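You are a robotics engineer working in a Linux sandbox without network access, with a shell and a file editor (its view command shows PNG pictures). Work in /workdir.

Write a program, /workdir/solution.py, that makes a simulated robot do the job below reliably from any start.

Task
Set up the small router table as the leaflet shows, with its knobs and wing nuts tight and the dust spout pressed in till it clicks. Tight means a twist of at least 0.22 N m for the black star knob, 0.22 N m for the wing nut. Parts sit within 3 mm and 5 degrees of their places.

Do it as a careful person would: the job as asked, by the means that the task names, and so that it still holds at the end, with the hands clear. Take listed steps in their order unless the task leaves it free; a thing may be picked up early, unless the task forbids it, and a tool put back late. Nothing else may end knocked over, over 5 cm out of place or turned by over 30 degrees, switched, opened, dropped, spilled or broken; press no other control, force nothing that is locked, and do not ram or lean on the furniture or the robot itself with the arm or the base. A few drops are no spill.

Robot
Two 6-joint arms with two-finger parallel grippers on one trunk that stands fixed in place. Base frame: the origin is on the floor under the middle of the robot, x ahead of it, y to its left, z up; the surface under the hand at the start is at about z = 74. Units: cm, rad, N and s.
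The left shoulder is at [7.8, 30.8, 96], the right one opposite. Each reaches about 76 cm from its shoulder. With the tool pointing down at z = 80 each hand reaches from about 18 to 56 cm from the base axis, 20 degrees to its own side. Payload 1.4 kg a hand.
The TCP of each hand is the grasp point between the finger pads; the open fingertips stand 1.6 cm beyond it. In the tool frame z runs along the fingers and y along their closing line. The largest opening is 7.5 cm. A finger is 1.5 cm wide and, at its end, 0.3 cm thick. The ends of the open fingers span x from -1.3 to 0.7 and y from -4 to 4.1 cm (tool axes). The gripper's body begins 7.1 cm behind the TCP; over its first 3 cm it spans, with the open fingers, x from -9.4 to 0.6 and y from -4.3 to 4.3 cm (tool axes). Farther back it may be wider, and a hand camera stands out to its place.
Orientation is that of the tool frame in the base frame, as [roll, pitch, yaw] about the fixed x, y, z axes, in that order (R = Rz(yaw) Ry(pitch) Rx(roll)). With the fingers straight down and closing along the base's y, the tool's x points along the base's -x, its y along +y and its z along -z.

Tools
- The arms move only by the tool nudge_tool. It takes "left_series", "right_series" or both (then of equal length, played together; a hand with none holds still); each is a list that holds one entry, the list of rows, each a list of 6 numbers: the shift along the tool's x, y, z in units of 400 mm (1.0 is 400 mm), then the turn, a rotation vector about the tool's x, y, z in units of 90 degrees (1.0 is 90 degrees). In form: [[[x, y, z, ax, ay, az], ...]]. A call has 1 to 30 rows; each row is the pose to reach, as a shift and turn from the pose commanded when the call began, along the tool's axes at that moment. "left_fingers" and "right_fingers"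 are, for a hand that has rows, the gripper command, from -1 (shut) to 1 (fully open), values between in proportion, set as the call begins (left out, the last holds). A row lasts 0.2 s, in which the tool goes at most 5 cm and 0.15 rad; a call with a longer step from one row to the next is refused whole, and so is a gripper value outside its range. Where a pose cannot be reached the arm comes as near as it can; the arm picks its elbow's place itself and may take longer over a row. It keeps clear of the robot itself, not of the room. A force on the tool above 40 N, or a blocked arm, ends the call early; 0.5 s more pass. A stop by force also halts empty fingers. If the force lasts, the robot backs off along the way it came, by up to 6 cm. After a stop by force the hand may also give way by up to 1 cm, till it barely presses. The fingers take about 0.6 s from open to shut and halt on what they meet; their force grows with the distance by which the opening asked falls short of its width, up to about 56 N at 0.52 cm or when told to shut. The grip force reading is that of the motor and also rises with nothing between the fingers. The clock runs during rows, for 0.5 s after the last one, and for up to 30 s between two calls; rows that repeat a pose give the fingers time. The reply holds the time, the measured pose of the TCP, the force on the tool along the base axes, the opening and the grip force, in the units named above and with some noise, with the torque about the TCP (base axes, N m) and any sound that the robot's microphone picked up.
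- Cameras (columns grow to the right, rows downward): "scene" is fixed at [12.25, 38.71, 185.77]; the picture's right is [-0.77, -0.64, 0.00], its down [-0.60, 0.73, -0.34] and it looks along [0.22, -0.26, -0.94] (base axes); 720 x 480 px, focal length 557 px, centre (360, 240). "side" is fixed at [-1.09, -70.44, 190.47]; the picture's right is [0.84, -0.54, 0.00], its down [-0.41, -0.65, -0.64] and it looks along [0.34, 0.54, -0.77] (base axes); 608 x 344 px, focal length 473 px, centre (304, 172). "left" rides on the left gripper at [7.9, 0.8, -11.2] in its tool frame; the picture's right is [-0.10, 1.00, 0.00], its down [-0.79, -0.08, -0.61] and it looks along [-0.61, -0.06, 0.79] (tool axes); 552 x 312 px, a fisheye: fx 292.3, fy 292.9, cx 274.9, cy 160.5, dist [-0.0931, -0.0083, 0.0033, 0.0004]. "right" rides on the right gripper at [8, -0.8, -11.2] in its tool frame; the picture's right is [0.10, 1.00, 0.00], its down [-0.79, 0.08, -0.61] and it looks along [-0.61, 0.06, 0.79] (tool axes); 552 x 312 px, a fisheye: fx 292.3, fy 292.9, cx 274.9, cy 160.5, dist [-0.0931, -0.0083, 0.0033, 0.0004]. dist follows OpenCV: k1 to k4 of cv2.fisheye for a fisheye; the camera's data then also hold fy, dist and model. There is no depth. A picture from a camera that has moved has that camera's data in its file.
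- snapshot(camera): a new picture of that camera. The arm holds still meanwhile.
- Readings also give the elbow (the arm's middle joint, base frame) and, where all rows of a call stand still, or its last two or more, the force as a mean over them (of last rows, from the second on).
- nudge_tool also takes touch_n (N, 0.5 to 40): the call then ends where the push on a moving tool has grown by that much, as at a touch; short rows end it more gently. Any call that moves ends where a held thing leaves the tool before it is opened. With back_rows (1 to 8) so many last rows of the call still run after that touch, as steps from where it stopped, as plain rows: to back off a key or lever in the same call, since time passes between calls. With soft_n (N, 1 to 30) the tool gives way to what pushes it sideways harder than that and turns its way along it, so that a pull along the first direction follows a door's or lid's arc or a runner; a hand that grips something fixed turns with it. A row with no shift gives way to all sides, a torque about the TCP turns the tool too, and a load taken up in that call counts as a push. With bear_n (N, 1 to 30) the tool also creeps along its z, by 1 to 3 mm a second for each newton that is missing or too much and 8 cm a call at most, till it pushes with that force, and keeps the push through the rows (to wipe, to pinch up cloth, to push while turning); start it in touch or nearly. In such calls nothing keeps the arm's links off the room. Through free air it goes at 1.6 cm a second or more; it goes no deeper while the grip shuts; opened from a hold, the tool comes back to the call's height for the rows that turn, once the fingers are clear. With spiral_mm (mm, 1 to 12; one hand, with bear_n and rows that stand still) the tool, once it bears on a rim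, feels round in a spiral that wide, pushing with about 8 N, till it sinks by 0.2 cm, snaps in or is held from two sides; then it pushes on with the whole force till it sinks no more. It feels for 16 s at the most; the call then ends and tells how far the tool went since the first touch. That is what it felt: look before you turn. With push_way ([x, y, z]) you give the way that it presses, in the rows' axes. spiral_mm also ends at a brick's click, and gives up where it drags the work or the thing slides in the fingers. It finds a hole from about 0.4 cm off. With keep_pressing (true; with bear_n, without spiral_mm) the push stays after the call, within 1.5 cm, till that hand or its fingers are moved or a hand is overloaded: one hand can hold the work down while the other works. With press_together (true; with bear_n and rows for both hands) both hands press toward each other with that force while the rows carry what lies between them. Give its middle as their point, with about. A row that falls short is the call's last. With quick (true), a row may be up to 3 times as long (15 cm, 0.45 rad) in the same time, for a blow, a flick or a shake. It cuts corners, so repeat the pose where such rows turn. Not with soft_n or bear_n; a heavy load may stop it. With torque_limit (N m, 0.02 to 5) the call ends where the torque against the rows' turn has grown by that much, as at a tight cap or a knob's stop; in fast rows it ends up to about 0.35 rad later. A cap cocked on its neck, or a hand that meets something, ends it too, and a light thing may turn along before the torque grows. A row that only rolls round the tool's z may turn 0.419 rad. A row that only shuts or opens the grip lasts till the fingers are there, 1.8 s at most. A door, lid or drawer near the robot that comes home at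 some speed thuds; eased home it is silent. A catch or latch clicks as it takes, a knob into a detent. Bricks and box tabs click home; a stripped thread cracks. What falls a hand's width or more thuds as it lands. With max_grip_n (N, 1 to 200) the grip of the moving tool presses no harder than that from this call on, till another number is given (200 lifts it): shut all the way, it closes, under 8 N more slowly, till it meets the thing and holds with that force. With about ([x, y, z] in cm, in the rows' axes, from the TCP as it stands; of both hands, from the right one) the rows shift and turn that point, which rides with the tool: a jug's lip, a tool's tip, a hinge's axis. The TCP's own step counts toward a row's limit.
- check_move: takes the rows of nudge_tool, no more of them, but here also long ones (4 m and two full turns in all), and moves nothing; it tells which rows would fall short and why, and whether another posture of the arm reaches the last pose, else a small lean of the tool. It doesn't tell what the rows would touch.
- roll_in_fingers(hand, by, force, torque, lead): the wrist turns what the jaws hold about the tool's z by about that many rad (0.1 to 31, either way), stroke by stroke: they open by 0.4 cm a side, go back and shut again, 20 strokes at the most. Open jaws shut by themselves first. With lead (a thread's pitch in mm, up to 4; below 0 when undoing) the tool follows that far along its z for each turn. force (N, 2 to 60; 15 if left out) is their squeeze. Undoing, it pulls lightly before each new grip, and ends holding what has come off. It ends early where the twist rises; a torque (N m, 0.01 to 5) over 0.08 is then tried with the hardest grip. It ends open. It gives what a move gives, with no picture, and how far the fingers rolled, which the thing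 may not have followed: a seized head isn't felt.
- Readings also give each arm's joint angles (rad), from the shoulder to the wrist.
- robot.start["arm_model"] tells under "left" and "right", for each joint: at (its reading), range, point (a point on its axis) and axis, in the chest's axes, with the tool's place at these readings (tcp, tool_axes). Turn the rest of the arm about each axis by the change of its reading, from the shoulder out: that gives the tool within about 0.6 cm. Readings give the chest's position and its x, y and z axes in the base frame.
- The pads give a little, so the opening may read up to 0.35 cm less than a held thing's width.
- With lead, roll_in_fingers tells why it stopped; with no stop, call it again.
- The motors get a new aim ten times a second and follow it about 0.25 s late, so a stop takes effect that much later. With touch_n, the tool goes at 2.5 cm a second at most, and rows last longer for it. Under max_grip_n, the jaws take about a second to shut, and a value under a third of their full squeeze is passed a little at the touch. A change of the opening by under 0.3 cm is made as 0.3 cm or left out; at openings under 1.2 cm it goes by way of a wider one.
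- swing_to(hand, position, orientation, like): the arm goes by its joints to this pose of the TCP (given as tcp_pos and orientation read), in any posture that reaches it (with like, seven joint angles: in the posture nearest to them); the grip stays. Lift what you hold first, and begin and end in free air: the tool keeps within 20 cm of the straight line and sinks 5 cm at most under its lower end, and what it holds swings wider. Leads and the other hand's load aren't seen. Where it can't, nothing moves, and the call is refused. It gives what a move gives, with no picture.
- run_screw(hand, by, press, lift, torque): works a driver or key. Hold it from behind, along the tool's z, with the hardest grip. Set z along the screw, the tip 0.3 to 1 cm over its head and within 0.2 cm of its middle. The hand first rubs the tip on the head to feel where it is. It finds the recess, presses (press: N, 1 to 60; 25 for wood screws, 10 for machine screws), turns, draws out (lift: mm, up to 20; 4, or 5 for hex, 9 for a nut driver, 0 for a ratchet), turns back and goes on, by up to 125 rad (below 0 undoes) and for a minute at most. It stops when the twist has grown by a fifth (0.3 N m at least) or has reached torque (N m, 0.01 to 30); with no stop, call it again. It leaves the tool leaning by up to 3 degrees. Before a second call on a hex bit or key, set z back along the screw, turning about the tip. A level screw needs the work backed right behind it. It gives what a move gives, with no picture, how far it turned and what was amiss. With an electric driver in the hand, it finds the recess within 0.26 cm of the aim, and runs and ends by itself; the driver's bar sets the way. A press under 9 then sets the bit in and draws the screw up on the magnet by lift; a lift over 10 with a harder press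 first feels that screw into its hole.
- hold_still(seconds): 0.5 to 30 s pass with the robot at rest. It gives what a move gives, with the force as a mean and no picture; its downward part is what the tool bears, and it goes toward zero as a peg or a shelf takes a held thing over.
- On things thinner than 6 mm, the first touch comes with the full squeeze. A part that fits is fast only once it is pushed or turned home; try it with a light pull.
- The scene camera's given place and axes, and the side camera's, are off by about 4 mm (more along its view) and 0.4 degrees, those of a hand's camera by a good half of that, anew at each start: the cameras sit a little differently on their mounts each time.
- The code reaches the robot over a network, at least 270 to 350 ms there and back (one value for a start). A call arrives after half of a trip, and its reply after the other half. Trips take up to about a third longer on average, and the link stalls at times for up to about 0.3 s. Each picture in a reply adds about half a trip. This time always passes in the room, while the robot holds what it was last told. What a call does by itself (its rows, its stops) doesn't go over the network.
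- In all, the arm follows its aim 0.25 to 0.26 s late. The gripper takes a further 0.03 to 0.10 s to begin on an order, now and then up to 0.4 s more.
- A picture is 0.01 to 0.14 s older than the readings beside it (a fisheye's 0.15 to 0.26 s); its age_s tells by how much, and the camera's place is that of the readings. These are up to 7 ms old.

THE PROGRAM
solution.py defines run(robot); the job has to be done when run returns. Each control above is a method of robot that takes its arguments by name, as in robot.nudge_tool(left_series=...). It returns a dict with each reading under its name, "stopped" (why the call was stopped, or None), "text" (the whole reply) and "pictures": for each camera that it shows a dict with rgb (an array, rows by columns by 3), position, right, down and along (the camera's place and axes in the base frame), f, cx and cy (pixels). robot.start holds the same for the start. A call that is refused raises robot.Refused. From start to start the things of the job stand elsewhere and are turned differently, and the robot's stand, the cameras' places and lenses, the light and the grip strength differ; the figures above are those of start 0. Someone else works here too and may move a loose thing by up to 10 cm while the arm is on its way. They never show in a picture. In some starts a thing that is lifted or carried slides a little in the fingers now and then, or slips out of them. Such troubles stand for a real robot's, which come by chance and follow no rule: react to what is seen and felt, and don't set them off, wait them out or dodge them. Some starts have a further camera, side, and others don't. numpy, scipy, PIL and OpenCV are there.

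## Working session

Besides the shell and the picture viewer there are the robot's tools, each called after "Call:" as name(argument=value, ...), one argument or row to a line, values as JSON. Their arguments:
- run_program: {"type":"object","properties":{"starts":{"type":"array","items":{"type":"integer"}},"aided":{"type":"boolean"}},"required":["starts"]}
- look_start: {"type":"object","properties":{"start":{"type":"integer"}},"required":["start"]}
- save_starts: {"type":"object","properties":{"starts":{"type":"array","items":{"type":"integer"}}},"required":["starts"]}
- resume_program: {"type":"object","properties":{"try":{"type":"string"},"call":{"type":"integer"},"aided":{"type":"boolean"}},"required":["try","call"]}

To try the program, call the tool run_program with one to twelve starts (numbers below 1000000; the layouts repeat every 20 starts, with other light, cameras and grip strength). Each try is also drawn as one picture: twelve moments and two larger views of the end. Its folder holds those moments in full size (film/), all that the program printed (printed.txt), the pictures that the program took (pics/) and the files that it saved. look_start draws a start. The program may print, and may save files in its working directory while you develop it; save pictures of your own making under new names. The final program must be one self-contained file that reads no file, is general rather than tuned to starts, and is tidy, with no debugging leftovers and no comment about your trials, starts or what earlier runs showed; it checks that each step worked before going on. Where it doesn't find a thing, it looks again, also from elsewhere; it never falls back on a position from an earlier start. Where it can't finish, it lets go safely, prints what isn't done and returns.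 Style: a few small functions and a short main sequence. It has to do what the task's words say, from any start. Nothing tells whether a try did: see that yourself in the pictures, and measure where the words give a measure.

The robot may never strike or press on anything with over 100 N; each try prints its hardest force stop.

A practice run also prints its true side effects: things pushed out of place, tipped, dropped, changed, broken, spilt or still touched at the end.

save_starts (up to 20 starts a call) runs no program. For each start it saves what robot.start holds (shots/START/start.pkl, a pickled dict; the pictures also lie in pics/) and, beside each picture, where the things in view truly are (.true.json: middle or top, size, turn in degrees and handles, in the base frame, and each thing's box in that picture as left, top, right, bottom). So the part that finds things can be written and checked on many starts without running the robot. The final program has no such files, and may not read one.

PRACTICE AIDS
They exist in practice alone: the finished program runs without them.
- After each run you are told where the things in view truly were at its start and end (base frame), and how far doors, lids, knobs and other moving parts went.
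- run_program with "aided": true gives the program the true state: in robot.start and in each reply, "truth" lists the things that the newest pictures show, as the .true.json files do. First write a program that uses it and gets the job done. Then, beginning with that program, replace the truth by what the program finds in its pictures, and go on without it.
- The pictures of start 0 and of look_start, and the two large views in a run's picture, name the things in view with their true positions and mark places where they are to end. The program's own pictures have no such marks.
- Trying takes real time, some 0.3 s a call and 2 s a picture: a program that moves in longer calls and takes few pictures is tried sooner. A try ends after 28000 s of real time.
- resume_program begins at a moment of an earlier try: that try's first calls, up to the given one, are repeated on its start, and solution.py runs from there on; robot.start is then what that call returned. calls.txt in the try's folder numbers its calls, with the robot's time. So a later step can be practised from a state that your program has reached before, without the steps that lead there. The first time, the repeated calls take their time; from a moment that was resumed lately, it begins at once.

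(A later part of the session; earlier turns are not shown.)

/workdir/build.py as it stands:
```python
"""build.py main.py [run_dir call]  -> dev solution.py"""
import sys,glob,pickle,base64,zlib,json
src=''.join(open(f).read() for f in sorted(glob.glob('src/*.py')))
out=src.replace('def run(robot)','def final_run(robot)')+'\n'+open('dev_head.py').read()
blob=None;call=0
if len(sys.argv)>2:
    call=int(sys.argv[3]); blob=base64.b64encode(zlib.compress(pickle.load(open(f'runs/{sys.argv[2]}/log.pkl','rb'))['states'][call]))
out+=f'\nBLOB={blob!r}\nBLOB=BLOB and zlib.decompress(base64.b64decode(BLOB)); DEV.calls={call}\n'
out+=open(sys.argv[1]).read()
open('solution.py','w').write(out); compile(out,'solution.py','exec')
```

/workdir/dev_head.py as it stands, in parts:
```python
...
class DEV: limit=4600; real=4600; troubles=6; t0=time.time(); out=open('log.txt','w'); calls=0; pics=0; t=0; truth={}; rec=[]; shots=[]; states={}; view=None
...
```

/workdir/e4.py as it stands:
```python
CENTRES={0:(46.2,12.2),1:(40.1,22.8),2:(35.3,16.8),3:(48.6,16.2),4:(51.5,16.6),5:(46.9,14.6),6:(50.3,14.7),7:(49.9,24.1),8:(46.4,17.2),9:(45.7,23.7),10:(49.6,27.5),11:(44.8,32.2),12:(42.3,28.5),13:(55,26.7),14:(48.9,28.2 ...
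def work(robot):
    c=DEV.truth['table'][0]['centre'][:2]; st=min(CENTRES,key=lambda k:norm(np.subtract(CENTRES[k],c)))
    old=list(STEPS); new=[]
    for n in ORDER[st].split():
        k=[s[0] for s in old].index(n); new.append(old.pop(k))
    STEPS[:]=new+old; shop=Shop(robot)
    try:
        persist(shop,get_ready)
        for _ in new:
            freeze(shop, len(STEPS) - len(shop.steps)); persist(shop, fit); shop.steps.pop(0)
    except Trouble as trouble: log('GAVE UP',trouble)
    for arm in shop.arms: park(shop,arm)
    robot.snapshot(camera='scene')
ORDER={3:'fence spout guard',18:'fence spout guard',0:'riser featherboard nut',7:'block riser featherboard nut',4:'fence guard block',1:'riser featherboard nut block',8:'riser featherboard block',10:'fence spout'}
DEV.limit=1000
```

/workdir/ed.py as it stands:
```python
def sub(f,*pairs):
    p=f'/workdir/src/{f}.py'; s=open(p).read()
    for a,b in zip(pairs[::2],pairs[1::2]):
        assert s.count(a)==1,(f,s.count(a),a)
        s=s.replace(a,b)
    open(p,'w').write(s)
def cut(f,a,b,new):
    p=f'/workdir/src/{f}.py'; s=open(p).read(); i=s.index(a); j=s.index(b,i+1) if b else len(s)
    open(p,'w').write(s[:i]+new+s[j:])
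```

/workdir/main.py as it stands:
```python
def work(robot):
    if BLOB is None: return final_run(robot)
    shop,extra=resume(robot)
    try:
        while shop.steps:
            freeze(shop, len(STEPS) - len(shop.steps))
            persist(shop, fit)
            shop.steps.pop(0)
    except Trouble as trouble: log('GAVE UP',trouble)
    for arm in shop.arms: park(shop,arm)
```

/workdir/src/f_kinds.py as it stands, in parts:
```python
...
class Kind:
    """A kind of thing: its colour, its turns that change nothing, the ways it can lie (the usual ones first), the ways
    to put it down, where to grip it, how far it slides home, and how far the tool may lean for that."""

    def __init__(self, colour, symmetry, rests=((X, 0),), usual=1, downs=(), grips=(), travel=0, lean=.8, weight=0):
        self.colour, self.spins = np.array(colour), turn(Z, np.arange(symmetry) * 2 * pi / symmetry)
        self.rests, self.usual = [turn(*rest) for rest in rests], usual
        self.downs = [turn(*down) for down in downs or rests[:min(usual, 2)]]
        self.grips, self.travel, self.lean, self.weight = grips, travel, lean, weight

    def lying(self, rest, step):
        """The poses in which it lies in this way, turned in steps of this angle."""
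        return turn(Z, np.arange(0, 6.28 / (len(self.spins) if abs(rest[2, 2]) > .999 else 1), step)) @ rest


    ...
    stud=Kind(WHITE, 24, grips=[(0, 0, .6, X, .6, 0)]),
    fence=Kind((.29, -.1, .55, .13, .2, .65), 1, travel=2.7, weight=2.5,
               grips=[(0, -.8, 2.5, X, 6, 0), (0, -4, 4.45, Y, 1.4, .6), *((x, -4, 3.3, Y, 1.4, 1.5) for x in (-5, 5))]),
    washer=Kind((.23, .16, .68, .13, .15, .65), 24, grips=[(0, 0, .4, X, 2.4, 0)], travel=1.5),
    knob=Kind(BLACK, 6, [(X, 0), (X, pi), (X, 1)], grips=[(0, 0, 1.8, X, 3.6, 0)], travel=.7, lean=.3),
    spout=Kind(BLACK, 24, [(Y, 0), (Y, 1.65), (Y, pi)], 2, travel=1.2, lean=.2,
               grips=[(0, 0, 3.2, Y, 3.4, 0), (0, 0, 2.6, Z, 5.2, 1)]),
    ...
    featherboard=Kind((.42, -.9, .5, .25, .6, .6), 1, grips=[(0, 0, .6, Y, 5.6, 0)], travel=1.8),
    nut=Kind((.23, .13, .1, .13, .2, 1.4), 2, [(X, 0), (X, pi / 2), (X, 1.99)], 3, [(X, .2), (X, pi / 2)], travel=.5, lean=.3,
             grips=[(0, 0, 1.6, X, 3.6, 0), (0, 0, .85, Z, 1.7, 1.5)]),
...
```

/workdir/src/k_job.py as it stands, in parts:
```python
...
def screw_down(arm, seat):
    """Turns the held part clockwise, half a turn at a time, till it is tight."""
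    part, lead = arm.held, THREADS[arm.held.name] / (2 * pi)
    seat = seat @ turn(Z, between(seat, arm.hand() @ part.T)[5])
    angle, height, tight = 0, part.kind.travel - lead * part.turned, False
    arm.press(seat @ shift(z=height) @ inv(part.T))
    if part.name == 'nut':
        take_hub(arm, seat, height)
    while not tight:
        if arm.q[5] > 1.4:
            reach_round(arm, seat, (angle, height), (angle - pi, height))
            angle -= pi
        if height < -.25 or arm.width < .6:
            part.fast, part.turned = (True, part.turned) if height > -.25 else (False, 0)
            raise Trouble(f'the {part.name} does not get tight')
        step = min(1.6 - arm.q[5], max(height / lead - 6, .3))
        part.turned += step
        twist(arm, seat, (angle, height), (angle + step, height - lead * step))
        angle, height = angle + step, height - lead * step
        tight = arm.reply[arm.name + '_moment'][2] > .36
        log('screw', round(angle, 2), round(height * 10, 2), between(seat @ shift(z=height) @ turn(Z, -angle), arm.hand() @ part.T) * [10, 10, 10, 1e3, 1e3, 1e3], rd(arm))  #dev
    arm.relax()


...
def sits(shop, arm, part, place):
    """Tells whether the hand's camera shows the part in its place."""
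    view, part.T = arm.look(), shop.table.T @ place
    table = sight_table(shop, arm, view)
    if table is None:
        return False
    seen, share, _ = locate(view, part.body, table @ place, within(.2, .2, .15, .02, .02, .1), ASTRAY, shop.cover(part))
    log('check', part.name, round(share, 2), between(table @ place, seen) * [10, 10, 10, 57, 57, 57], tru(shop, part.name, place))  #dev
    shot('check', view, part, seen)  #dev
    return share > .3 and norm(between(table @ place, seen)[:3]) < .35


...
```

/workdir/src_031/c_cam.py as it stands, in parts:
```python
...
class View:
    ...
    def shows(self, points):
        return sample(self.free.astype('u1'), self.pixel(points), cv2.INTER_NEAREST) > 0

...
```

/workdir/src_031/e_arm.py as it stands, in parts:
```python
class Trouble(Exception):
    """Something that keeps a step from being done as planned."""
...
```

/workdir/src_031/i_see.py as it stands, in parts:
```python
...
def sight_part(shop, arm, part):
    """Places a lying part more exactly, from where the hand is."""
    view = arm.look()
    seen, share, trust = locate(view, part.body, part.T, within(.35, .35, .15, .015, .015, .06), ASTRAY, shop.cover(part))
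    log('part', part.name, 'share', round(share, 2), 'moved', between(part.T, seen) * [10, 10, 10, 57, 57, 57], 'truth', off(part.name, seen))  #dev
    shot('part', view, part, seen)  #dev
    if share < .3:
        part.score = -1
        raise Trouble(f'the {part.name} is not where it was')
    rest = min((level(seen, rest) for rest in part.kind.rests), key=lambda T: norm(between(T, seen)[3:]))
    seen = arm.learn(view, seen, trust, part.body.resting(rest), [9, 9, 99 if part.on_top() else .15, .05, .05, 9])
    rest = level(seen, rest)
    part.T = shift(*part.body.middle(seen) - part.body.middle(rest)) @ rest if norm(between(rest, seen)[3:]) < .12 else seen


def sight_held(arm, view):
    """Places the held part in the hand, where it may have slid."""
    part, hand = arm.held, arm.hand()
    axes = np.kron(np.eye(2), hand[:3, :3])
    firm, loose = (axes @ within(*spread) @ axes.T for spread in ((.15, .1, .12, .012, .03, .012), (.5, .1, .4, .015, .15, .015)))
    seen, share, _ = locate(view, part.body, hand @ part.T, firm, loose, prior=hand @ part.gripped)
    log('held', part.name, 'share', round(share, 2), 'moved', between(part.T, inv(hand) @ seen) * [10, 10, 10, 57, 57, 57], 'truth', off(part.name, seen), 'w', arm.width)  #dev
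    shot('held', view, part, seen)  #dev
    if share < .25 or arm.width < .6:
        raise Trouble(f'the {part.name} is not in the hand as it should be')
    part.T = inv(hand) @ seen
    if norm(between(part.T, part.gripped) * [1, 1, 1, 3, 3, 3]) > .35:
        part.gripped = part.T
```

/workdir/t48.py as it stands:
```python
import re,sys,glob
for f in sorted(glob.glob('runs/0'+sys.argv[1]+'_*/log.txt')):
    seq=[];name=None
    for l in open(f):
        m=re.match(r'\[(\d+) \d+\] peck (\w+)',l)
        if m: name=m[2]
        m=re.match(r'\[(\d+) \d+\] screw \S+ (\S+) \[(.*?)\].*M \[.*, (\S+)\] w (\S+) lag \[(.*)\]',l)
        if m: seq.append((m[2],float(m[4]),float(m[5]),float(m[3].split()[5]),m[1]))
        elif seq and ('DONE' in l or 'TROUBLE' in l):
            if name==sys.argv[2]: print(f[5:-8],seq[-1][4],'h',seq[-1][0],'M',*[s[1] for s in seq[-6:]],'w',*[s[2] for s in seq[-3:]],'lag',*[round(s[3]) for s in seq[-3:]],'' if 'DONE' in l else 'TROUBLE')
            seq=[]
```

```bash
cd /workdir && cat > /tmp/e.py <<'E'
from ed import *
sub('f_kinds','''where to grip it, how far it slides home, and how far the tool may lean for that."""''','''where to grip it, how far it slides home, how far the tool may lean for that, its weight, and the
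    least share of its edges that a close view shows."""''',
'travel=0, lean=.8, weight=0):','travel=0, lean=.8, weight=0, share=.35):',
'self.grips, self.travel, self.lean, self.weight = grips, travel, lean, weight','self.grips, self.travel, self.lean, self.weight, self.share = grips, travel, lean, weight, share',
'travel=2.7, weight=2.5,','travel=2.7, weight=2.5, share=.48,',
'2.4, 0)], travel=1.5),','2.4, 0)], travel=1.5, share=.27),',
'travel=.7, lean=.3),','travel=.7, lean=.3, share=.2),',
'travel=1.2, lean=.2,','travel=1.2, lean=.2, share=.23,',
'travel=.5, lean=.3,','travel=.5, lean=.3, share=.18,')
sub('i_see','    if share < .3:\n','    if share < part.kind.share:\n','    if share < .25 or arm.width < .6:','    if share < part.kind.share or arm.width < .6:')
sub('k_job','return share > .3 and norm','return share > part.kind.share and norm')
E
PYTHONPATH=. python3 /tmp/e.py; grep -n "TROUBLE" runs/031_*/log.txt | cut -c6-150; grep -h "noted\|examine" runs/031_*/log.txt | awk '{ if (match($0,/\[ ?[0-9.]+ +(7[6-9]|8[0-9])\.[0-9]* /)) print }' | cut -c1-140 | head -40
```

```text
031_start21/log.txt:857:[652 1747] TROUBLE the left arm was stopped
031_start21/log.txt:1161:[915 2412] TROUBLE the nut does not go in
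031_start21/log.txt:1421:[1146 2979] TROUBLE the nut does not go in
031_start22/log.txt:90:[45 143] TROUBLE the left arm was stopped
031_start22/log.txt:225:[120 368] TROUBLE the washer is not where it was
031_start22/log.txt:288:[151 532] TROUBLE the washer is lost from sight
031_start22/log.txt:483:[232 1018] TROUBLE the left arm was stopped
031_start22/log.txt:586:[301 1174] TROUBLE the left hand does not get where it should
031_start22/log.txt:849:[528 1832] TROUBLE the left arm was stopped
031_start24/log.txt:702:[527 1417] TROUBLE the right hand does not get where it should
031_start25/log.txt:1069:[820 2231] TROUBLE the left arm was stopped
031_start25/log.txt:1088:[838 2270] TROUBLE the nut is not where it was
031_start25/log.txt:1100:[849 2299] TROUBLE the nut is not where it was
031_start25/log.txt:1118:[864 2336] TROUBLE the fingers missed the nut
031_start25/log.txt:1137:[881 2375] TROUBLE the fingers missed the nut
031_start25/log.txt:1155:[896 2410] TROUBLE the fingers missed the nut
031_start28/log.txt:786:[574 1553] TROUBLE the right hand does not get where it should
031_start28/log.txt:836:[610 1639] TROUBLE the right hand does not get where it should
031_start32/log.txt:890:[671 1789] TROUBLE the fingers missed the nut
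031_start32/log.txt:915:[691 1843] TROUBLE the fingers missed the nut
031_start32/log.txt:940:[711 1897] TROUBLE the fingers missed the nut
031_start32/log.txt:965:[731 1950] TROUBLE the fingers missed the nut
031_start32/log.txt:1010:[760 2041] TROUBLE the fingers missed the nut
031_start34/log.txt:509:[376 1032] TROUBLE the spout is lost from sight
031_start34/log.txt:530:[384 1060] TROUBLE the spout is out of reach
031_start34/log.txt:550:[393 1102] TROUBLE the spout is out of reach
031_start34/log.txt:570:[402 1143] TROUBLE the spout is out of reach
031_start34/log.txt:590:[410 1184] TROUBLE the spout is out of reach
031_start34/log.txt:610:[418 1220] TROUBLE the spout is out of reach
031_start35/log.txt:211:[131 356] TROUBLE the washer is not where it was
031_start35/log.txt:835:[616 1597] TROUBLE the nut is not where it was
031_start36/log.txt:854:[654 1699] TROUBLE the nut does not get tight
031_start36/log.txt:873:[666 1740] TROUBLE the nut is out of reach
031_start36/log.txt:1196:[940 2515] TROUBLE the nut does not go in
031_start36/log.txt:1457:[1172 3126] TROUBLE the nut does not go in
031_start38/log.txt:122:[64 180] TROUBLE the left arm was stopped
031_start38/log.txt:738:[551 1480] TROUBLE the nut is not where it was
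031_start39/log.txt:112:[64 193] TROUBLE the fence is not in the hand as it should be
031_start39/log.txt:151:[90 259] TROUBLE the fingers missed the fence
031_start39/log.txt:176:[100 289] TROUBLE the fence is not where it was
031_start39/log.txt:1104:[823 2163] TROUBLE the fingers missed the nut
031_start39/log.txt:1130:[842 2216] TROUBLE the fingers missed the nut
031_start39/log.txt:1156:[861 2269] TROUBLE the fingers missed the nut
[661 1763]    noted nut [52.62 82.61 74.52] 0.41 [0.52 0.72] [ 197.26  638.98 -111.91] tilt 114.0/0 yaw 50.4/104.0
[662 1763] examine nut [52.62 82.61 74.52]
[930 2447]    noted nut [52.61 82.61 74.52] 0.42 [0.52 0.72] [ 196.19  639.02 -111.89] tilt 114.0/0 yaw 50.5/108.0
[410 1084]    noted riser [31.41 76.07 74.74] 0.82 [0.9  0.88] [1.06 4.67 1.42] tilt 0.5/0 yaw 70.5/70.0
[5 12]    noted riser [38.76 77.55 74.59] 0.7 [0.84 0.76] [  0.61 -10.52  -0.15] tilt 0.1/0 yaw 33.8/-146.0
[380 1042]    noted riser [38.76 77.55 74.59] 0.7 [0.84 0.76] [  0.62 -10.52  -0.14] tilt 0.2/0 yaw 33.8/-146.0
[389 1086]    noted riser [38.76 77.55 74.59] 0.69 [0.84 0.76] [  0.6  -10.51  -0.15] tilt 0.1/0 yaw 33.8/-146.0
[398 1126]    noted riser [38.76 77.55 74.59] 0.7 [0.84 0.76] [  0.6  -10.52  -0.15] tilt 0.1/0 yaw 33.8/-146.0
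[407 1170]    noted riser [38.76 77.55 74.59] 0.7 [0.84 0.76] [  0.62 -10.49  -0.15] tilt 0.1/0 yaw 33.8/-146.0
[414 1204]    noted riser [38.76 77.55 74.59] 0.69 [0.84 0.75] [  0.65 -10.51  -0.15] tilt 0.1/0 yaw 33.8/-146.0
[662 1715]    noted nut [52.26 80.65 74.53] 0.41 [0.54 0.64] [ 155.72  582.61 -111.79] tilt 114.0/0 yaw 120.4/149.0
[663 1715]    noted nut [52.98 80.66 74.57] 0.39 [0.52 0.64] [ 162.82  582.72 -111.34] tilt 114.0/0 yaw 160.2/149.0
[663 1715] examine nut [52.98 80.66 74.57]
[666 1740]    noted nut [52.32 80.56 75.09] 0.28 [0.43 0.51] [ 156.16  581.59 -105.93] tilt 0.2/0 yaw 20.1/149.0
[671 1766]    noted nut [52.27 80.66 74.53] 0.37 [0.51 0.61] [ 155.84  582.66 -111.79] tilt 114.0/0 yaw 120.2/149.0
[672 1766]    noted nut [52.69 80.64 74.54] 0.35 [0.58 0.44] [ 159.99  582.5  -111.68] tilt 114.0/0 yaw 150.2/149.0
[672 1766] examine nut [52.69 80.64 74.54]
[954 2552]    noted nut [52.28 80.66 74.53] 0.38 [0.52 0.62] [ 155.88  582.64 -111.79] tilt 114.0/0 yaw 120.6/105.0
[955 2552]    noted nut [52.79 80.59 74.53] 0.39 [0.57 0.55] [ 160.96  582.   -111.74] tilt 114.0/0 yaw 160.0/105.0
[1188 3165]    noted nut [52.25 80.64 74.53] 0.38 [0.52 0.62] [ 154.66  582.51 -111.76] tilt 114.0/0 yaw 120.4/118.0
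[1189 3165]    noted nut [52.88 80.63 74.54] 0.42 [0.55 0.66] [ 160.85  582.44 -111.69] tilt 114.0/0 yaw 160.2/118.0
```

```bash
cd /workdir && cat > /tmp/o.py <<'E'
ORDER={1:'riser featherboard nut',5:'riser featherboard nut nut',16:'riser featherboard nut',14:'fence spout',10:'fence spout',11:'fence spout',6:'fence spout',2:'fence washer washer',19:'fence block',3:'fence washer knob',7:'block riser featherboard',12:'riser featherboard nut nut'}
INJECT={1:[('screw',28)],16:[('screw',4)],19:[('press',1),('press',3)],3:[('press',2),('screw',10)],7:[('check',1),('peck',3)]}
DEV.limit=1300; DEV.real=1700; DEV.troubles=7
_log=log; COUNT=Counter(); PLAN=[]
def log(*a):
    _log(*a); COUNT[a[0]]+=1
    if (a[0],COUNT[a[0]]) in PLAN: raise Trouble('injected')
E
cat /tmp/o.py e4.py | sed 's/    old=list(STEPS); new=\[\]/    old=list(STEPS); new=[]; PLAN[:]=INJECT.get(st,[])/' > e7.py; python3 build.py e7.py; cp -r src src_032
```

```text
(no output)
```

Call:
run_program(
  starts=[21,25,36,34,30,31,26,22,39,23,27,32],
  aided=true,
)

```text
start 21: the program ran to its end; ended at 748 s after 287 calls; force stops 0; side effects: none; picture: runs/032_start21/film.png
truly, at the start (base frame, cm): small router table middle [40.1, 22.8, 79.6], turned -84.0 degrees; router fence middle [48.1, 49.9, 76.4], turned -4.0 degrees; orange bit guard middle [37.5, -5.2, 75.3], turned 0.0 degrees; red stop block middle [36.1, -15.1, 75.8], turned 18.0 degrees; wooden riser middle [34.2, 70.9, 74.6], turned 80.0 degrees; yellow featherboard middle [44.8, 60.7, 74.6], turned 8.0 degrees; thick white washer middle [56.2, 4.7, 74.4], turned -142.0 degrees; thick white washer middle [27.7, -11.3, 74.4], turned -96.0 degrees; black dust spout middle [58.3, 73.1, 75.9], turned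 -10.0 degrees; black star knob middle [42.7, -19.2, 75.3], turned -57.0 degrees; wing nut middle [44.9, -5.2, 74.7], turned 139.0 degrees; black star knob middle [30.9, -23.3, 75.3], turned -96.0 degrees; wing nut middle [64.8, -8.4, 74.7], turned 108.0 degrees
truly, at the end (base frame, cm): small router table middle [40.0, 22.9, 79.6], turned -85.0 degrees; router fence middle [48.1, 49.9, 76.4], turned -4.0 degrees; orange bit guard middle [37.5, -5.2, 75.3], turned 0.0 degrees; red stop block middle [35.6, 35.0, 82.8], turned 95.0 degrees; wooden riser middle [32.4, 22.1, 82.8], turned -85.0 degrees; yellow featherboard middle [33.6, 22.2, 84.0], turned -85.0 degrees; thick white washer middle [56.2, 4.7, 74.4], turned -142.0 degrees; thick white washer middle [27.7, -11.3, 74.4], turned -96.0 degrees; black dust spout middle [58.3, 73.1, 75.9], turned -10.0 degrees; black star knob middle [42.7, -19.2, 75.3], turned -57.0 degrees; wing nut middle [32.8, 18.7, 85.7], turned 104.0 degrees; black star knob middle [30.9, -23.3, 75.3], turned -96.0 degrees; wing nut middle [64.8, -8.4, 74.7], turned 108.0 degrees

start 25: the program ran to its end; ended at 0 s after 0 calls; force stops 0; side effects: none; picture: runs/032_start25/film.png
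truly, at the start (base frame, cm): small router table middle [46.9, 14.6, 79.6], turned -91.0 degrees; router fence middle [52.7, 44.1, 76.4], turned 16.0 degrees; orange bit guard middle [49.0, -24.0, 75.3], turned 162.0 degrees; red stop block middle [64.0, -16.7, 75.4], turned -139.0 degrees; wooden riser middle [40.0, 66.8, 74.6], turned 121.0 degrees; yellow featherboard middle [50.6, 60.9, 74.6], turned 76.0 degrees; thick white washer middle [36.7, -21.1, 74.4], turned -146.0 degrees; thick white washer middle [43.2, -11.3, 74.4], turned 144.0 degrees; black dust spout middle [66.4, 59.8, 75.9], turned -80.0 degrees; black star knob middle [37.6, -7.9, 75.3], turned 1.0 degrees; wing nut middle [30.4, 8.1, 74.7], turned 87.0 degrees; black star knob middle [61.0, -27.3, 75.3], turned -76.0 degrees; wing nut middle [72.1, -11.5, 74.7], turned -131.0 degrees
truly, at the end (base frame, cm): small router table middle [46.9, 14.6, 79.6], turned -91.0 degrees; router fence middle [52.7, 44.1, 76.4], turned 16.0 degrees; orange bit guard middle [49.0, -24.0, 75.3], turned 162.0 degrees; red stop block middle [64.0, -16.7, 75.4], turned -139.0 degrees; wooden riser middle [40.0, 66.8, 74.6], turned 121.0 degrees; yellow featherboard middle [50.6, 60.9, 74.6], turned 76.0 degrees; thick white washer middle [36.7, -21.1, 74.4], turned -146.0 degrees; thick white washer middle [43.2, -11.3, 74.4], turned 144.0 degrees; black dust spout middle [66.4, 59.8, 75.9], turned -80.0 degrees; black star knob middle [37.6, -7.9, 75.3], turned 1.0 degrees; wing nut middle [30.4, 8.1, 74.7], turned 87.0 degrees; black star knob middle [61.0, -27.3, 75.3], turned -76.0 degrees; wing nut middle [72.1, -11.5, 74.7], turned -131.0 degrees

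start 36: the program ran to its end; ended at 0 s after 0 calls; force stops 0; side effects: none; picture: runs/032_start36/film.png
truly, at the start (base frame, cm): small router table middle [45.5, 22.3, 79.6], turned -91.0 degrees; router fence middle [44.5, 47.4, 76.4], turned 0.0 degrees; orange bit guard middle [28.2, 8.6, 75.3], turned -76.0 degrees; red stop block middle [60.9, -4.3, 75.8], turned -17.0 degrees; wooden riser middle [52.2, 67.7, 74.6], turned -102.0 degrees; yellow featherboard middle [34.6, 70.1, 74.6], turned 59.0 degrees; thick white washer middle [37.4, -5.7, 74.4], turned 82.0 degrees; thick white washer middle [28.2, -20.4, 74.4], turned -176.0 degrees; black dust spout middle [55.7, 57.3, 75.9], turned 82.0 degrees; black star knob middle [39.1, 1.2, 75.3], turned -70.0 degrees; wing nut middle [31.5, -3.7, 74.7], turned -86.0 degrees; black star knob middle [49.6, -23.1, 75.3], turned -179.0 degrees; wing nut middle [71.4, -13.0, 74.7], turned 136.0 degrees
truly, at the end (base frame, cm): small router table middle [45.5, 22.3, 79.6], turned -91.0 degrees; router fence middle [44.5, 47.4, 76.4], turned 0.0 degrees; orange bit guard middle [28.2, 8.6, 75.3], turned -76.0 degrees; red stop block middle [60.9, -4.3, 75.8], turned -17.0 degrees; wooden riser middle [52.2, 67.7, 74.6], turned -102.0 degrees; yellow featherboard middle [34.6, 70.1, 74.6], turned 59.0 degrees; thick white washer middle [37.4, -5.7, 74.4], turned 82.0 degrees; thick white washer middle [28.2, -20.4, 74.4], turned -176.0 degrees; black dust spout middle [55.7, 57.3, 75.9], turned 82.0 degrees; black star knob middle [39.1, 1.2, 75.3], turned -70.0 degrees; wing nut middle [31.5, -3.7, 74.7], turned -86.0 degrees; black star knob middle [49.6, -23.1, 75.3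], turned -179.0 degrees; wing nut middle [71.4, -13.0, 74.7], turned 136.0 degrees

start 34: the program ran to its end; ended at 0 s after 0 calls; force stops 0; side effects: none; picture: runs/032_start34/film.png
truly, at the start (base frame, cm): small router table middle [48.9, 28.3, 79.6], turned -82.0 degrees; router fence middle [48.9, 53.5, 76.4], turned -6.0 degrees; orange bit guard middle [69.4, -4.6, 75.3], turned -147.0 degrees; red stop block middle [42.5, -4.7, 75.8], turned 66.0 degrees; wooden riser middle [38.7, 78.6, 74.6], turned -146.0 degrees; yellow featherboard middle [52.0, 68.8, 74.6], turned 29.0 degrees; thick white washer middle [49.9, -16.7, 74.4], turned -61.0 degrees; thick white washer middle [45.1, -17.6, 74.4], turned -155.0 degrees; black dust spout middle [72.3, 58.6, 75.9], turned -11.0 degrees; black star knob middle [35.5, -8.6, 75.3], turned 145.0 degrees; wing nut middle [53.1, -11.0, 74.7], turned -103.0 degrees; black star knob middle [48.7, 2.7, 75.3], turned -102.0 degrees; wing nut middle [71.2, -14.0, 74.7], turned -46.0 degrees
truly, at the end (base frame, cm): small router table middle [48.9, 28.3, 79.6], turned -82.0 degrees; router fence middle [48.9, 53.5, 76.4], turned -6.0 degrees; orange bit guard middle [69.4, -4.6, 75.3], turned -147.0 degrees; red stop block middle [42.5, -4.7, 75.8], turned 66.0 degrees; wooden riser middle [38.7, 78.6, 74.6], turned -146.0 degrees; yellow featherboard middle [52.0, 68.8, 74.6], turned 29.0 degrees; thick white washer middle [49.9, -16.7, 74.4], turned -61.0 degrees; thick white washer middle [45.1, -17.6, 74.4], turned -155.0 degrees; black dust spout middle [72.3, 58.6, 75.9], turned -11.0 degrees; black star knob middle [35.5, -8.6, 75.3], turned 145.0 degrees; wing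 nut middle [53.1, -11.0, 74.7], turned -103.0 degrees; black star knob middle [48.7, 2.7, 75.3], turned -102.0 degrees; wing nut middle [71.2, -14.0, 74.7], turned -46.0 degrees

start 30: the program ran to its end; ended at 420 s after 141 calls; force stops 0; side effects: none; picture: runs/032_start30/film.png
truly, at the start (base frame, cm): small router table middle [49.6, 27.5, 79.6], turned -84.0 degrees; router fence middle [48.6, 51.9, 76.4], turned 0.0 degrees; orange bit guard middle [47.8, -4.5, 75.3], turned 51.0 degrees; red stop block middle [37.8, -21.4, 75.8], turned -126.0 degrees; wooden riser middle [39.0, 63.0, 74.6], turned -153.0 degrees; yellow featherboard middle [63.0, 77.8, 74.6], turned -156.0 degrees; thick white washer middle [43.9, 6.7, 74.4], turned 166.0 degrees; thick white washer middle [35.8, -9.7, 74.4], turned 137.0 degrees; black dust spout middle [73.1, 59.5, 75.9], turned 25.0 degrees; black star knob middle [46.1, -15.5, 75.3], turned 97.0 degrees; wing nut middle [53.1, -19.3, 74.7], turned -28.0 degrees; black star knob middle [32.4, 6.7, 75.3], turned -100.0 degrees; wing nut middle [67.4, -6.6, 74.7], turned 159.0 degrees
truly, at the end (base frame, cm): small router table middle [44.9, 26.7, 79.6], turned -95.0 degrees; router fence middle [50.2, 26.2, 84.6], turned -95.0 degrees; orange bit guard middle [47.8, -4.5, 75.3], turned 51.0 degrees; red stop block middle [37.8, -21.4, 75.8], turned -126.0 degrees; wooden riser middle [39.0, 63.0, 74.6], turned -153.0 degrees; yellow featherboard middle [63.0, 77.8, 74.6], turned -156.0 degrees; thick white washer middle [43.9, 6.7, 74.4], turned 166.0 degrees; thick white washer middle [35.8, -9.7, 74.4], turned 137.0 degrees; black dust spout middle [50.1, 26.2, 87.2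], turned -116.0 degrees; black star knob middle [46.1, -15.5, 75.3], turned 97.0 degrees; wing nut middle [53.1, -19.3, 74.7], turned -28.0 degrees; black star knob middle [32.4, 6.7, 75.3], turned -100.0 degrees; wing nut middle [67.4, -6.6, 74.7], turned 159.0 degrees

start 31: the program ran to its end; ended at 0 s after 0 calls; force stops 0; side effects: none; picture: runs/032_start31/film.png
truly, at the start (base frame, cm): small router table middle [44.8, 32.2, 79.6], turned -84.0 degrees; router fence middle [50.1, 58.3, 76.4], turned 7.0 degrees; orange bit guard middle [44.7, -3.2, 75.3], turned 122.0 degrees; red stop block middle [63.1, 9.5, 75.8], turned -171.0 degrees; wooden riser middle [36.2, 74.2, 74.6], turned 59.0 degrees; yellow featherboard middle [48.7, 77.5, 74.6], turned -56.0 degrees; thick white washer middle [44.6, -6.3, 74.4], turned -24.0 degrees; thick white washer middle [33.8, 8.5, 74.4], turned -107.0 degrees; black dust spout middle [72.4, 65.0, 75.9], turned -51.0 degrees; black star knob middle [47.3, 8.3, 75.3], turned 99.0 degrees; wing nut middle [35.1, -4.0, 74.7], turned -42.0 degrees; black star knob middle [49.2, -12.9, 75.3], turned 91.0 degrees; wing nut middle [35.4, -14.9, 74.7], turned -23.0 degrees
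truly, at the end (base frame, cm): small router table middle [44.8, 32.2, 79.6], turned -84.0 degrees; router fence middle [50.1, 58.3, 76.4], turned 7.0 degrees; orange bit guard middle [44.7, -3.2, 75.3], turned 122.0 degrees; red stop block middle [63.1, 9.5, 75.8], turned -171.0 degrees; wooden riser middle [36.2, 74.2, 74.6], turned 59.0 degrees; yellow featherboard middle [48.7, 77.5, 74.6], turned -56.0 degrees; thick white washer middle [44.6, -6.3, 74.4], turned -24.0 degrees; thick white washer middle [33.8, 8.5, 74.4], turned -107.0 degrees; black dust spout middle [72.4, 65.0, 75.9], turned -51.0 degrees; black star knob middle [47.3, 8.3, 75.3], turned 99.0 degrees; wing nut middle [35.1, -4.0, 74.7], turned -42.0 degrees; black star knob middle [49.2, -12.9, 75.3], turned 91.0 degrees; wing nut middle [35.4, -14.9, 74.7], turned -23.0 degrees

start 26: the program ran to its end; ended at 0 s after 0 calls; force stops 0; side effects: none; picture: runs/032_start26/film.png
truly, at the start (base frame, cm): small router table middle [50.3, 14.7, 79.6], turned 91.0 degrees; router fence middle [48.2, 40.6, 76.4], turned -174.0 degrees; orange bit guard middle [39.8, -34.1, 75.3], turned 66.0 degrees; red stop block middle [64.4, -18.9, 75.4], turned -38.0 degrees; wooden riser middle [44.6, 52.9, 74.6], turned 171.0 degrees; yellow featherboard middle [65.6, 58.3, 74.6], turned 130.0 degrees; thick white washer middle [34.4, -17.8, 74.4], turned -42.0 degrees; thick white washer middle [52.6, -32.5, 74.4], turned 151.0 degrees; black dust spout middle [72.5, 42.9, 75.9], turned 57.0 degrees; black star knob middle [42.3, -23.1, 75.3], turned 125.0 degrees; wing nut middle [63.6, -7.5, 74.7], turned -82.0 degrees; black star knob middle [44.9, -10.8,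 75.3], turned 164.0 degrees; wing nut middle [36.7, -6.5, 74.7], turned 13.0 degrees
truly, at the end (base frame, cm): small router table middle [50.3, 14.7, 79.6], turned 91.0 degrees; router fence middle [48.2, 40.6, 76.4], turned -174.0 degrees; orange bit guard middle [39.8, -34.1, 75.3], turned 66.0 degrees; red stop block middle [64.4, -18.9, 75.4], turned -38.0 degrees; wooden riser middle [44.6, 52.9, 74.6], turned 171.0 degrees; yellow featherboard middle [65.6, 58.3, 74.6], turned 130.0 degrees; thick white washer middle [34.4, -17.8, 74.4], turned -42.0 degrees; thick white washer middle [52.6, -32.5, 74.4], turned 151.0 degrees; black dust spout middle [72.5, 42.9, 75.9], turned 57.0 degrees; black star knob middle [42.3, -23.1, 75.3], turned 125.0 degrees; wing nut middle [63.6, -7.5, 74.7], turned -82.0 degrees; black star knob middle [44.9, -10.8, 75.3], turned 164.0 degrees; wing nut middle [36.7, -6.5, 74.7], turned 13.0 degrees

start 22: the program ran to its end; ended at 0 s after 0 calls; force stops 0; side effects: none; picture: runs/032_start22/film.png
truly, at the start (base frame, cm): small router table middle [35.3, 16.8, 79.6], turned -92.0 degrees; router fence middle [37.6, 41.8, 76.4], turned 1.0 degrees; orange bit guard middle [53.3, -17.9, 76.1], turned -151.0 degrees; red stop block middle [29.1, -7.9, 75.8], turned -37.0 degrees; wooden riser middle [37.4, 71.4, 74.6], turned -172.0 degrees; yellow featherboard middle [48.4, 62.0, 74.6], turned -158.0 degrees; thick white washer middle [51.4, 10.4, 74.4], turned -52.0 degrees; thick white washer middle [22.3, -4.4, 74.4], turned -9.0 degrees; black dust spout middle [61.8, 56.2, 75.9], turned 148.0 degrees; black star knob middle [37.0, -11.2, 75.3], turned -117.0 degrees; wing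 nut middle [51.4, -29.5, 74.7], turned -52.0 degrees; black star knob middle [32.0, -19.6, 75.3], turned 45.0 degrees; wing nut middle [25.6, -18.3, 74.7], turned 177.0 degrees
truly, at the end (base frame, cm): small router table middle [35.3, 16.8, 79.6], turned -92.0 degrees; router fence middle [37.6, 41.8, 76.4], turned 1.0 degrees; orange bit guard middle [53.3, -17.9, 76.1], turned -151.0 degrees; red stop block middle [29.1, -7.9, 75.8], turned -37.0 degrees; wooden riser middle [37.4, 71.4, 74.6], turned -172.0 degrees; yellow featherboard middle [48.4, 62.0, 74.6], turned -158.0 degrees; thick white washer middle [51.4, 10.4, 74.4], turned -52.0 degrees; thick white washer middle [22.3, -4.4, 74.4], turned -9.0 degrees; black dust spout middle [61.8, 56.2, 75.9], turned 148.0 degrees; black star knob middle [37.0, -11.2, 75.3], turned -117.0 degrees; wing nut middle [51.4, -29.5, 74.7], turned -52.0 degrees; black star knob middle [32.0, -19.6, 75.3], turned 45.0 degrees; wing nut middle [25.6, -18.3, 74.7], turned 177.0 degrees

start 39: the program ran to its end; ended at 0 s after 0 calls; force stops 0; side effects: none; picture: runs/032_start39/film.png
truly, at the start (base frame, cm): small router table middle [49.7, 26.0, 79.6], turned -93.0 degrees; router fence middle [65.2, 56.0, 76.4], turned 177.0 degrees; orange bit guard middle [65.8, -2.5, 75.3], turned -162.0 degrees; red stop block middle [54.8, -21.8, 75.8], turned 53.0 degrees; wooden riser middle [33.0, 33.5, 74.6], turned 104.0 degrees; yellow featherboard middle [40.3, 59.5, 74.6], turned -109.0 degrees; thick white washer middle [73.8, -9.8, 74.4], turned 7.0 degrees; thick white washer middle [32.4, -23.8, 74.4], turned 42.0 degrees; black dust spout middle [50.2, 71.4, 75.9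], turned -153.0 degrees; black star knob middle [40.5, -2.0, 75.3], turned 1.0 degrees; wing nut middle [35.5, 4.2, 74.7], turned 157.0 degrees; black star knob middle [49.3, -11.0, 75.3], turned 176.0 degrees; wing nut middle [66.2, -9.5, 74.7], turned -168.0 degrees
truly, at the end (base frame, cm): small router table middle [49.7, 26.0, 79.6], turned -93.0 degrees; router fence middle [65.2, 56.0, 76.4], turned 177.0 degrees; orange bit guard middle [65.8, -2.5, 75.3], turned -162.0 degrees; red stop block middle [54.8, -21.8, 75.8], turned 53.0 degrees; wooden riser middle [33.0, 33.5, 74.6], turned 104.0 degrees; yellow featherboard middle [40.3, 59.5, 74.6], turned -109.0 degrees; thick white washer middle [73.8, -9.8, 74.4], turned 7.0 degrees; thick white washer middle [32.4, -23.8, 74.4], turned 42.0 degrees; black dust spout middle [50.2, 71.4, 75.9], turned -153.0 degrees; black star knob middle [40.5, -2.0, 75.3], turned 1.0 degrees; wing nut middle [35.5, 4.2, 74.7], turned 157.0 degrees; black star knob middle [49.3, -11.0, 75.3], turned 176.0 degrees; wing nut middle [66.2, -9.5, 74.7], turned -168.0 degrees

start 23: the program ran to its end; ended at 662 s after 273 calls; force stops 0; side effects: none; picture: runs/032_start23/film.png
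truly, at the start (base frame, cm): small router table middle [48.6, 16.2, 79.6], turned -87.0 degrees; router fence middle [48.8, 40.9, 76.4], turned 2.0 degrees; orange bit guard middle [48.4, -14.7, 75.3], turned 61.0 degrees; red stop block middle [60.9, -26.9, 75.8], turned 64.0 degrees; wooden riser middle [38.2, 69.0, 74.6], turned 130.0 degrees; yellow featherboard middle [57.3, 54.0, 74.6], turned -85.0 degrees; thick white washer middle [40.6, -16.1, 74.4], turned -98.0 degrees; thick white washer middle [35.6, -6.0, 74.4], turned 91.0 degrees; black dust spout middle [39.8, 50.4, 75.9], turned -20.0 degrees; black star knob middle [45.0, -6.4, 75.3], turned -84.0 degrees; wing nut middle [32.8, -0.5, 74.7], turned 109.0 degrees; black star knob middle [45.8, -26.5, 75.3], turned -122.0 degrees; wing nut middle [37.3, -26.1, 74.7], turned -76.0 degrees
truly, at the end (base frame, cm): small router table middle [42.7, 23.4, 79.6], turned -94.0 degrees; router fence middle [48.0, 23.1, 84.6], turned -94.0 degrees; orange bit guard middle [42.8, 23.5, 87.6], turned -93.0 degrees; red stop block middle [60.9, -26.9, 75.8], turned 64.0 degrees; wooden riser middle [38.2, 69.0, 74.6], turned 130.0 degrees; yellow featherboard middle [57.8, 54.0, 74.6], turned -87.0 degrees; thick white washer middle [40.6, -16.1, 74.4], turned -98.0 degrees; thick white washer middle [35.6, -6.0, 74.4], turned 91.0 degrees; black dust spout middle [47.9, 23.1, 87.2], turned -169.0 degrees; black star knob middle [45.0, -6.4, 75.3], turned -84.0 degrees; wing nut middle [32.8, -0.5, 74.7], turned 109.0 degrees; black star knob middle [45.8, -26.5, 75.3], turned -122.0 degrees; wing nut middle [37.3, -26.1, 74.7], turned -76.0 degrees

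start 27: the program ran to its end; ended at 839 s after 338 calls; force stops 0; side effects: none; picture: runs/032_start27/film.png
truly, at the start (base frame, cm): small router table middle [49.9, 24.1, 79.6], turned -87.0 degrees; router fence middle [49.1, 47.2, 76.4], turned -1.0 degrees; orange bit guard middle [39.8, -21.1, 75.3], turned -126.0 degrees; red stop block middle [63.9, -21.1, 75.8], turned -20.0 degrees; wooden riser middle [40.9, 68.2, 74.6], turned 80.0 degrees; yellow featherboard middle [52.5, 62.7, 74.6], turned -110.0 degrees; thick white washer middle [50.7, -8.1, 74.4], turned -106.0 degrees; thick white washer middle [34.2, 5.9, 74.4], turned 132.0 degrees; black dust spout middle [62.6, 60.6, 75.9], turned 179.0 degrees; black star knob middle [44.5, -5.6, 75.3], turned -49.0 degrees; wing nut middle [36.1, -3.7, 74.7], turned 97.0 degrees; black star knob middle [47.9, 3.0, 75.3], turned 65.0 degrees; wing nut middle [44.6, -13.4, 74.7], turned -75.0 degrees
truly, at the end (base frame, cm): small router table middle [49.9, 24.1, 79.6], turned -87.0 degrees; router fence middle [49.1, 47.2, 76.4], turned -1.0 degrees; orange bit guard middle [39.8, -21.1, 75.3], turned -126.0 degrees; red stop block middle [46.1, 36.4, 82.8], turned 92.0 degrees; wooden riser middle [42.3, 23.8, 82.8], turned -87.0 degrees; yellow featherboard middle [43.5, 23.8, 84.0], turned -88.0 degrees; thick white washer middle [50.7, -8.1, 74.4], turned -106.0 degrees; thick white washer middle [34.2, 5.9, 74.4], turned 132.0 degrees; black dust spout middle [62.6, 60.6, 75.9], turned 179.0 degrees; black star knob middle [44.5, -5.6, 75.3], turned -49.0 degrees; wing nut middle [42.4, 20.2, 85.7], turned -80.0 degrees; black star knob middle [47.9, 3.0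, 75.3], turned 65.0 degrees; wing nut middle [44.6, -13.4, 74.7], turned -75.0 degrees

start 32: the program ran to its end; ended at 0 s after 0 calls; force stops 0; side effects: none; picture: runs/032_start32/film.png
truly, at the start (base frame, cm): small router table middle [42.4, 28.5, 79.6], turned -83.0 degrees; router fence middle [42.2, 57.0, 76.4], turned -7.0 degrees; orange bit guard middle [43.3, -8.2, 75.3], turned -101.0 degrees; red stop block middle [55.1, -12.3, 75.8], turned -21.0 degrees; wooden riser middle [31.3, 75.6, 74.6], turned 70.0 degrees; yellow featherboard middle [40.5, 74.5, 74.6], turned -89.0 degrees; thick white washer middle [37.8, -5.6, 74.4], turned -158.0 degrees; thick white washer middle [35.6, -13.1, 74.4], turned -17.0 degrees; black dust spout middle [51.3, 72.4, 75.9], turned 110.0 degrees; black star knob middle [41.7, 1.2, 75.3], turned -58.0 degrees; wing nut middle [33.4, 3.5, 74.7], turned -104.0 degrees; black star knob middle [27.7, -7.2, 75.3], turned 116.0 degrees; wing nut middle [69.6, 3.4, 74.7], turned 116.0 degrees
truly, at the end (base frame, cm): small router table middle [42.4, 28.5, 79.6], turned -83.0 degrees; router fence middle [42.2, 57.0, 76.4], turned -7.0 degrees; orange bit guard middle [43.3, -8.2, 75.3], turned -101.0 degrees; red stop block middle [55.1, -12.3, 75.8], turned -21.0 degrees; wooden riser middle [31.3, 75.6, 74.6], turned 70.0 degrees; yellow featherboard middle [40.5, 74.5, 74.6], turned -89.0 degrees; thick white washer middle [37.8, -5.6, 74.4], turned -158.0 degrees; thick white washer middle [35.6, -13.1, 74.4], turned -17.0 degrees; black dust spout middle [51.3, 72.4, 75.9], turned 110.0 degrees; black star knob middle [41.7, 1.2, 75.3], turned -58.0 degrees; wing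 nut middle [33.4, 3.5, 74.7], turned -104.0 degrees; black star knob middle [27.7, -7.2, 75.3], turned 116.0 degrees; wing nut middle [69.6, 3.4, 74.7], turned 116.0 degrees
```

```bash
cd /workdir; tail -3 runs/032_start25/log.txt; python3 t48.py 32 nut; grep "TROUBLE\|HALT\|END\|DONE\|STOP\|dragged\|left on\|drag " runs/032_start{21,23,27,30}/log.txt | cut -c6-190; grep "screw" runs/032_start27/log.txt | cut -c1-190 | sed -n '1,3p;24,60p'
```

```text
KeyError: 5

[0 0] END real 0 cpu 1
032_start21 249 h 0.17 M 0.09 0.09 0.11 0.15 0.21 0.39 w 1.33 1.33 1.33 lag 18 30 41 
032_start27 331 h 0.17 M 0.11 0.09 0.11 0.1 0.24 0.46 w 1.32 1.32 1.32 lag 15 29 44 
032_start21/log.txt:[64 174] DONE riser TRUE [0.38 0.03 0.  ] tilt 0 yaw 0.0
032_start21/log.txt:[92 232] DONE featherboard TRUE [0.45 0.77 0.  ] tilt 0 yaw -1.0
032_start21/log.txt:[253 667] DONE nut TRUE [ 1.46 -0.44  0.  ] tilt 0 yaw -176.8
032_start21/log.txt:[285 740] DONE block TRUE [-1.23 -0.74  0.  ] tilt 0 yaw 0.0
032_start21/log.txt:[287 747] END real 695 cpu 47
032_start23/log.txt:[69 177] TROUBLE injected
032_start23/log.txt:[88 227] left on fence 0.11 [-0.21 -0.   11.33  0.02 -0.05 -0.01] TRUE [-54.43  37.25  -0.  ] tilt 0 yaw 0.0
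032_start23/log.txt:[124 280] DONE fence TRUE [ 0.57 -0.75 -0.  ] tilt 0 yaw 0.0
032_start23/log.txt:[145 332] STOP {'stopped': 'stopped in row 10 (left hand): the held thing left the tool; the commanded pose is now the measured one', 'heard': 'thud', 'stopped in ro
032_start23/log.txt:[146 333] TROUBLE the left arm was stopped
032_start23/log.txt:[223 537] DONE spout TRUE [0.63 0.59 0.  ] tilt 0 yaw -15.0
032_start23/log.txt:[270 650] DONE guard TRUE [1.5  0.97 0.  ] tilt 0 yaw 1.0
032_start23/log.txt:[273 661] END real 623 cpu 82
032_start27/log.txt:[80 203] TROUBLE injected
032_start27/log.txt:[87 227] left on block 0.98 [-0.56 -0.6   1.46 -0.2  -0.22 -0.43] TRUE [ 0.5  -0.15  0.  ] tilt 0 yaw -180.0
032_start27/log.txt:[99 243] DONE block TRUE [ 0.5  -0.15  0.  ] tilt 0 yaw -180.0
032_start27/log.txt:[120 291] TROUBLE injected
032_start27/log.txt:[139 344] left on riser 0.1 [-0.21  0.43 20.51 -0.1  -0.08 -1.12] TRUE [-17.31 377.02 -82.  ] tilt 0 yaw -138.0
032_start27/log.txt:[166 400] DONE riser TRUE [0.69 1.02 0.  ] tilt 0 yaw 0.0
032_start27/log.txt:[196 454] DONE featherboard TRUE [0.71 0.39 0.  ] tilt 0 yaw -1.0
032_start27/log.txt:[335 828] DONE nut TRUE [-0.14 -0.03  0.  ] tilt 0 yaw 1.4
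032_start27/log.txt:[338 839] END real 820 cpu 64
032_start30/log.txt:[61 169] DONE fence TRUE [ 1.79 -0.49 -0.  ] tilt 0 yaw 0.0
032_start30/log.txt:[75 207] drag spout left [-4.62 -1.91  0.  ] hold 0.2 cost 4.2 2.7 [] lean 72.0
032_start30/log.txt:[85 262] dragged [-4.62 -1.91  0.  ] [-2.47 -1.95  0.66]
032_start30/log.txt:[138 409] DONE spout TRUE [ 0.7  -0.51  0.  ] tilt 0 yaw 159.0
032_start30/log.txt:[141 419] END real 348 cpu 54
[266 632] screw 2.67 4.62 [ 1.59  3.86 -0.85 15.1   0.18 16.14] F [-4.3, 2.4, -2.2] M [0.03, -0.27, 0.06] w 1.34 lag [-12.  13. -18.  19.  32.  26.]
[271 650] screw 2.67 4.17 [ 1.29  2.16  1.05  8.72 -4.09 13.01] F [-2.5, 2.5, 0.4] M [0.05, -0.02, 0.07] w 1.33 lag [-10.  21. -21.  20.  28.  25.]
[276 667] screw 2.66 3.72 [ 1.01  1.69  0.8   1.27 -4.94 14.15] F [-3.8, 2.6, -0.6] M [-0.07, -0.17, 0.07] w 1.32 lag [-12.  24. -26.  25.  21.  24.]
[329 820] screw 1.69 0.26 [-0.17  1.09  1.94  2.28  2.02 14.71] F [-0.4, 1.7, -1.4] M [-0.02, 0.01, 0.1] w 1.32 lag [-10.  -2. -19.  12.  22.  25.]
[330 822] screw 1.99 0.22 [ 0.32  1.33  1.64  3.14 -1.84 28.65] F [-3.0, 1.7, 0.8] M [-0.02, -0.16, 0.24] w 1.32 lag [-11.  23. -23.  19.  25.  39.]
[331 823] screw 2.29 0.17 [ 0.47  1.78  1.83  0.61 -2.12 43.73] F [-2.5, 1.1, 0.9] M [0.06, -0.03, 0.46] w 1.32 lag [-13.  25. -24.  23.  22.  53.]
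```

```bash
cd /workdir && sed -i 's/\[2\] > .36/[2] > .38/' src/k_job.py && sed -i '/^ORDER=/d;/^DEV.limit=1000/d' e4.py && cat > /tmp/o.py <<'E'
ORDER={1:'riser featherboard nut',5:'riser featherboard nut nut',16:'riser featherboard nut nut',14:'fence spout',8:'fence washer washer',11:'fence spout',6:'fence spout',2:'fence washer washer',19:'fence washer washer',3:'fence washer knob',13:'riser featherboard nut nut',12:'riser featherboard nut nut'}
INJECT={1:[('screw',20)],16:[('screw',4)],19:[('press',1)],3:[('press',2),('screw',10)]}
DEV.limit=1400; DEV.real=1700; DEV.troubles=7
_log=log; COUNT=Counter(); PLAN=[]
def log(*a):
    _log(*a); COUNT[a[0]]+=1
    if (a[0],COUNT[a[0]]) in PLAN: raise Trouble('injected')
E
cat /tmp/o.py e4.py | sed 's/    old=list(STEPS); new=\[\]/    old=list(STEPS); new=[]; PLAN[:]=INJECT.get(st,[])/' > e7.py; cat e7.py | cut -c1-120; python3 build.py e7.py
```

```text
ORDER={1:'riser featherboard nut',5:'riser featherboard nut nut',16:'riser featherboard nut nut',14:'fence spout',8:'fen
INJECT={1:[('screw',20)],16:[('screw',4)],19:[('press',1)],3:[('press',2),('screw',10)]}
DEV.limit=1400; DEV.real=1700; DEV.troubles=7
_log=log; COUNT=Counter(); PLAN=[]
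def log(*a):
    _log(*a); COUNT[a[0]]+=1
    if (a[0],COUNT[a[0]]) in PLAN: raise Trouble('injected')
CENTRES={0:(46.2,12.2),1:(40.1,22.8),2:(35.3,16.8),3:(48.6,16.2),4:(51.5,16.6),5:(46.9,14.6),6:(50.3,14.7),7:(49.9,24.1)
def work(robot):
    c=DEV.truth['table'][0]['centre'][:2]; st=min(CENTRES,key=lambda k:norm(np.subtract(CENTRES[k],c)))
    old=list(STEPS); new=[]; PLAN[:]=INJECT.get(st,[])
    for n in ORDER[st].split():
        k=[s[0] for s in old].index(n); new.append(old.pop(k))
    STEPS[:]=new+old; shop=Shop(robot)
    try:
        persist(shop,get_ready)
        for _ in new:
            freeze(shop, len(STEPS) - len(shop.steps)); persist(shop, fit); shop.steps.pop(0)
    except Trouble as trouble: log('GAVE UP',trouble)
    for arm in shop.arms: park(shop,arm)
    robot.snapshot(camera='scene')
```

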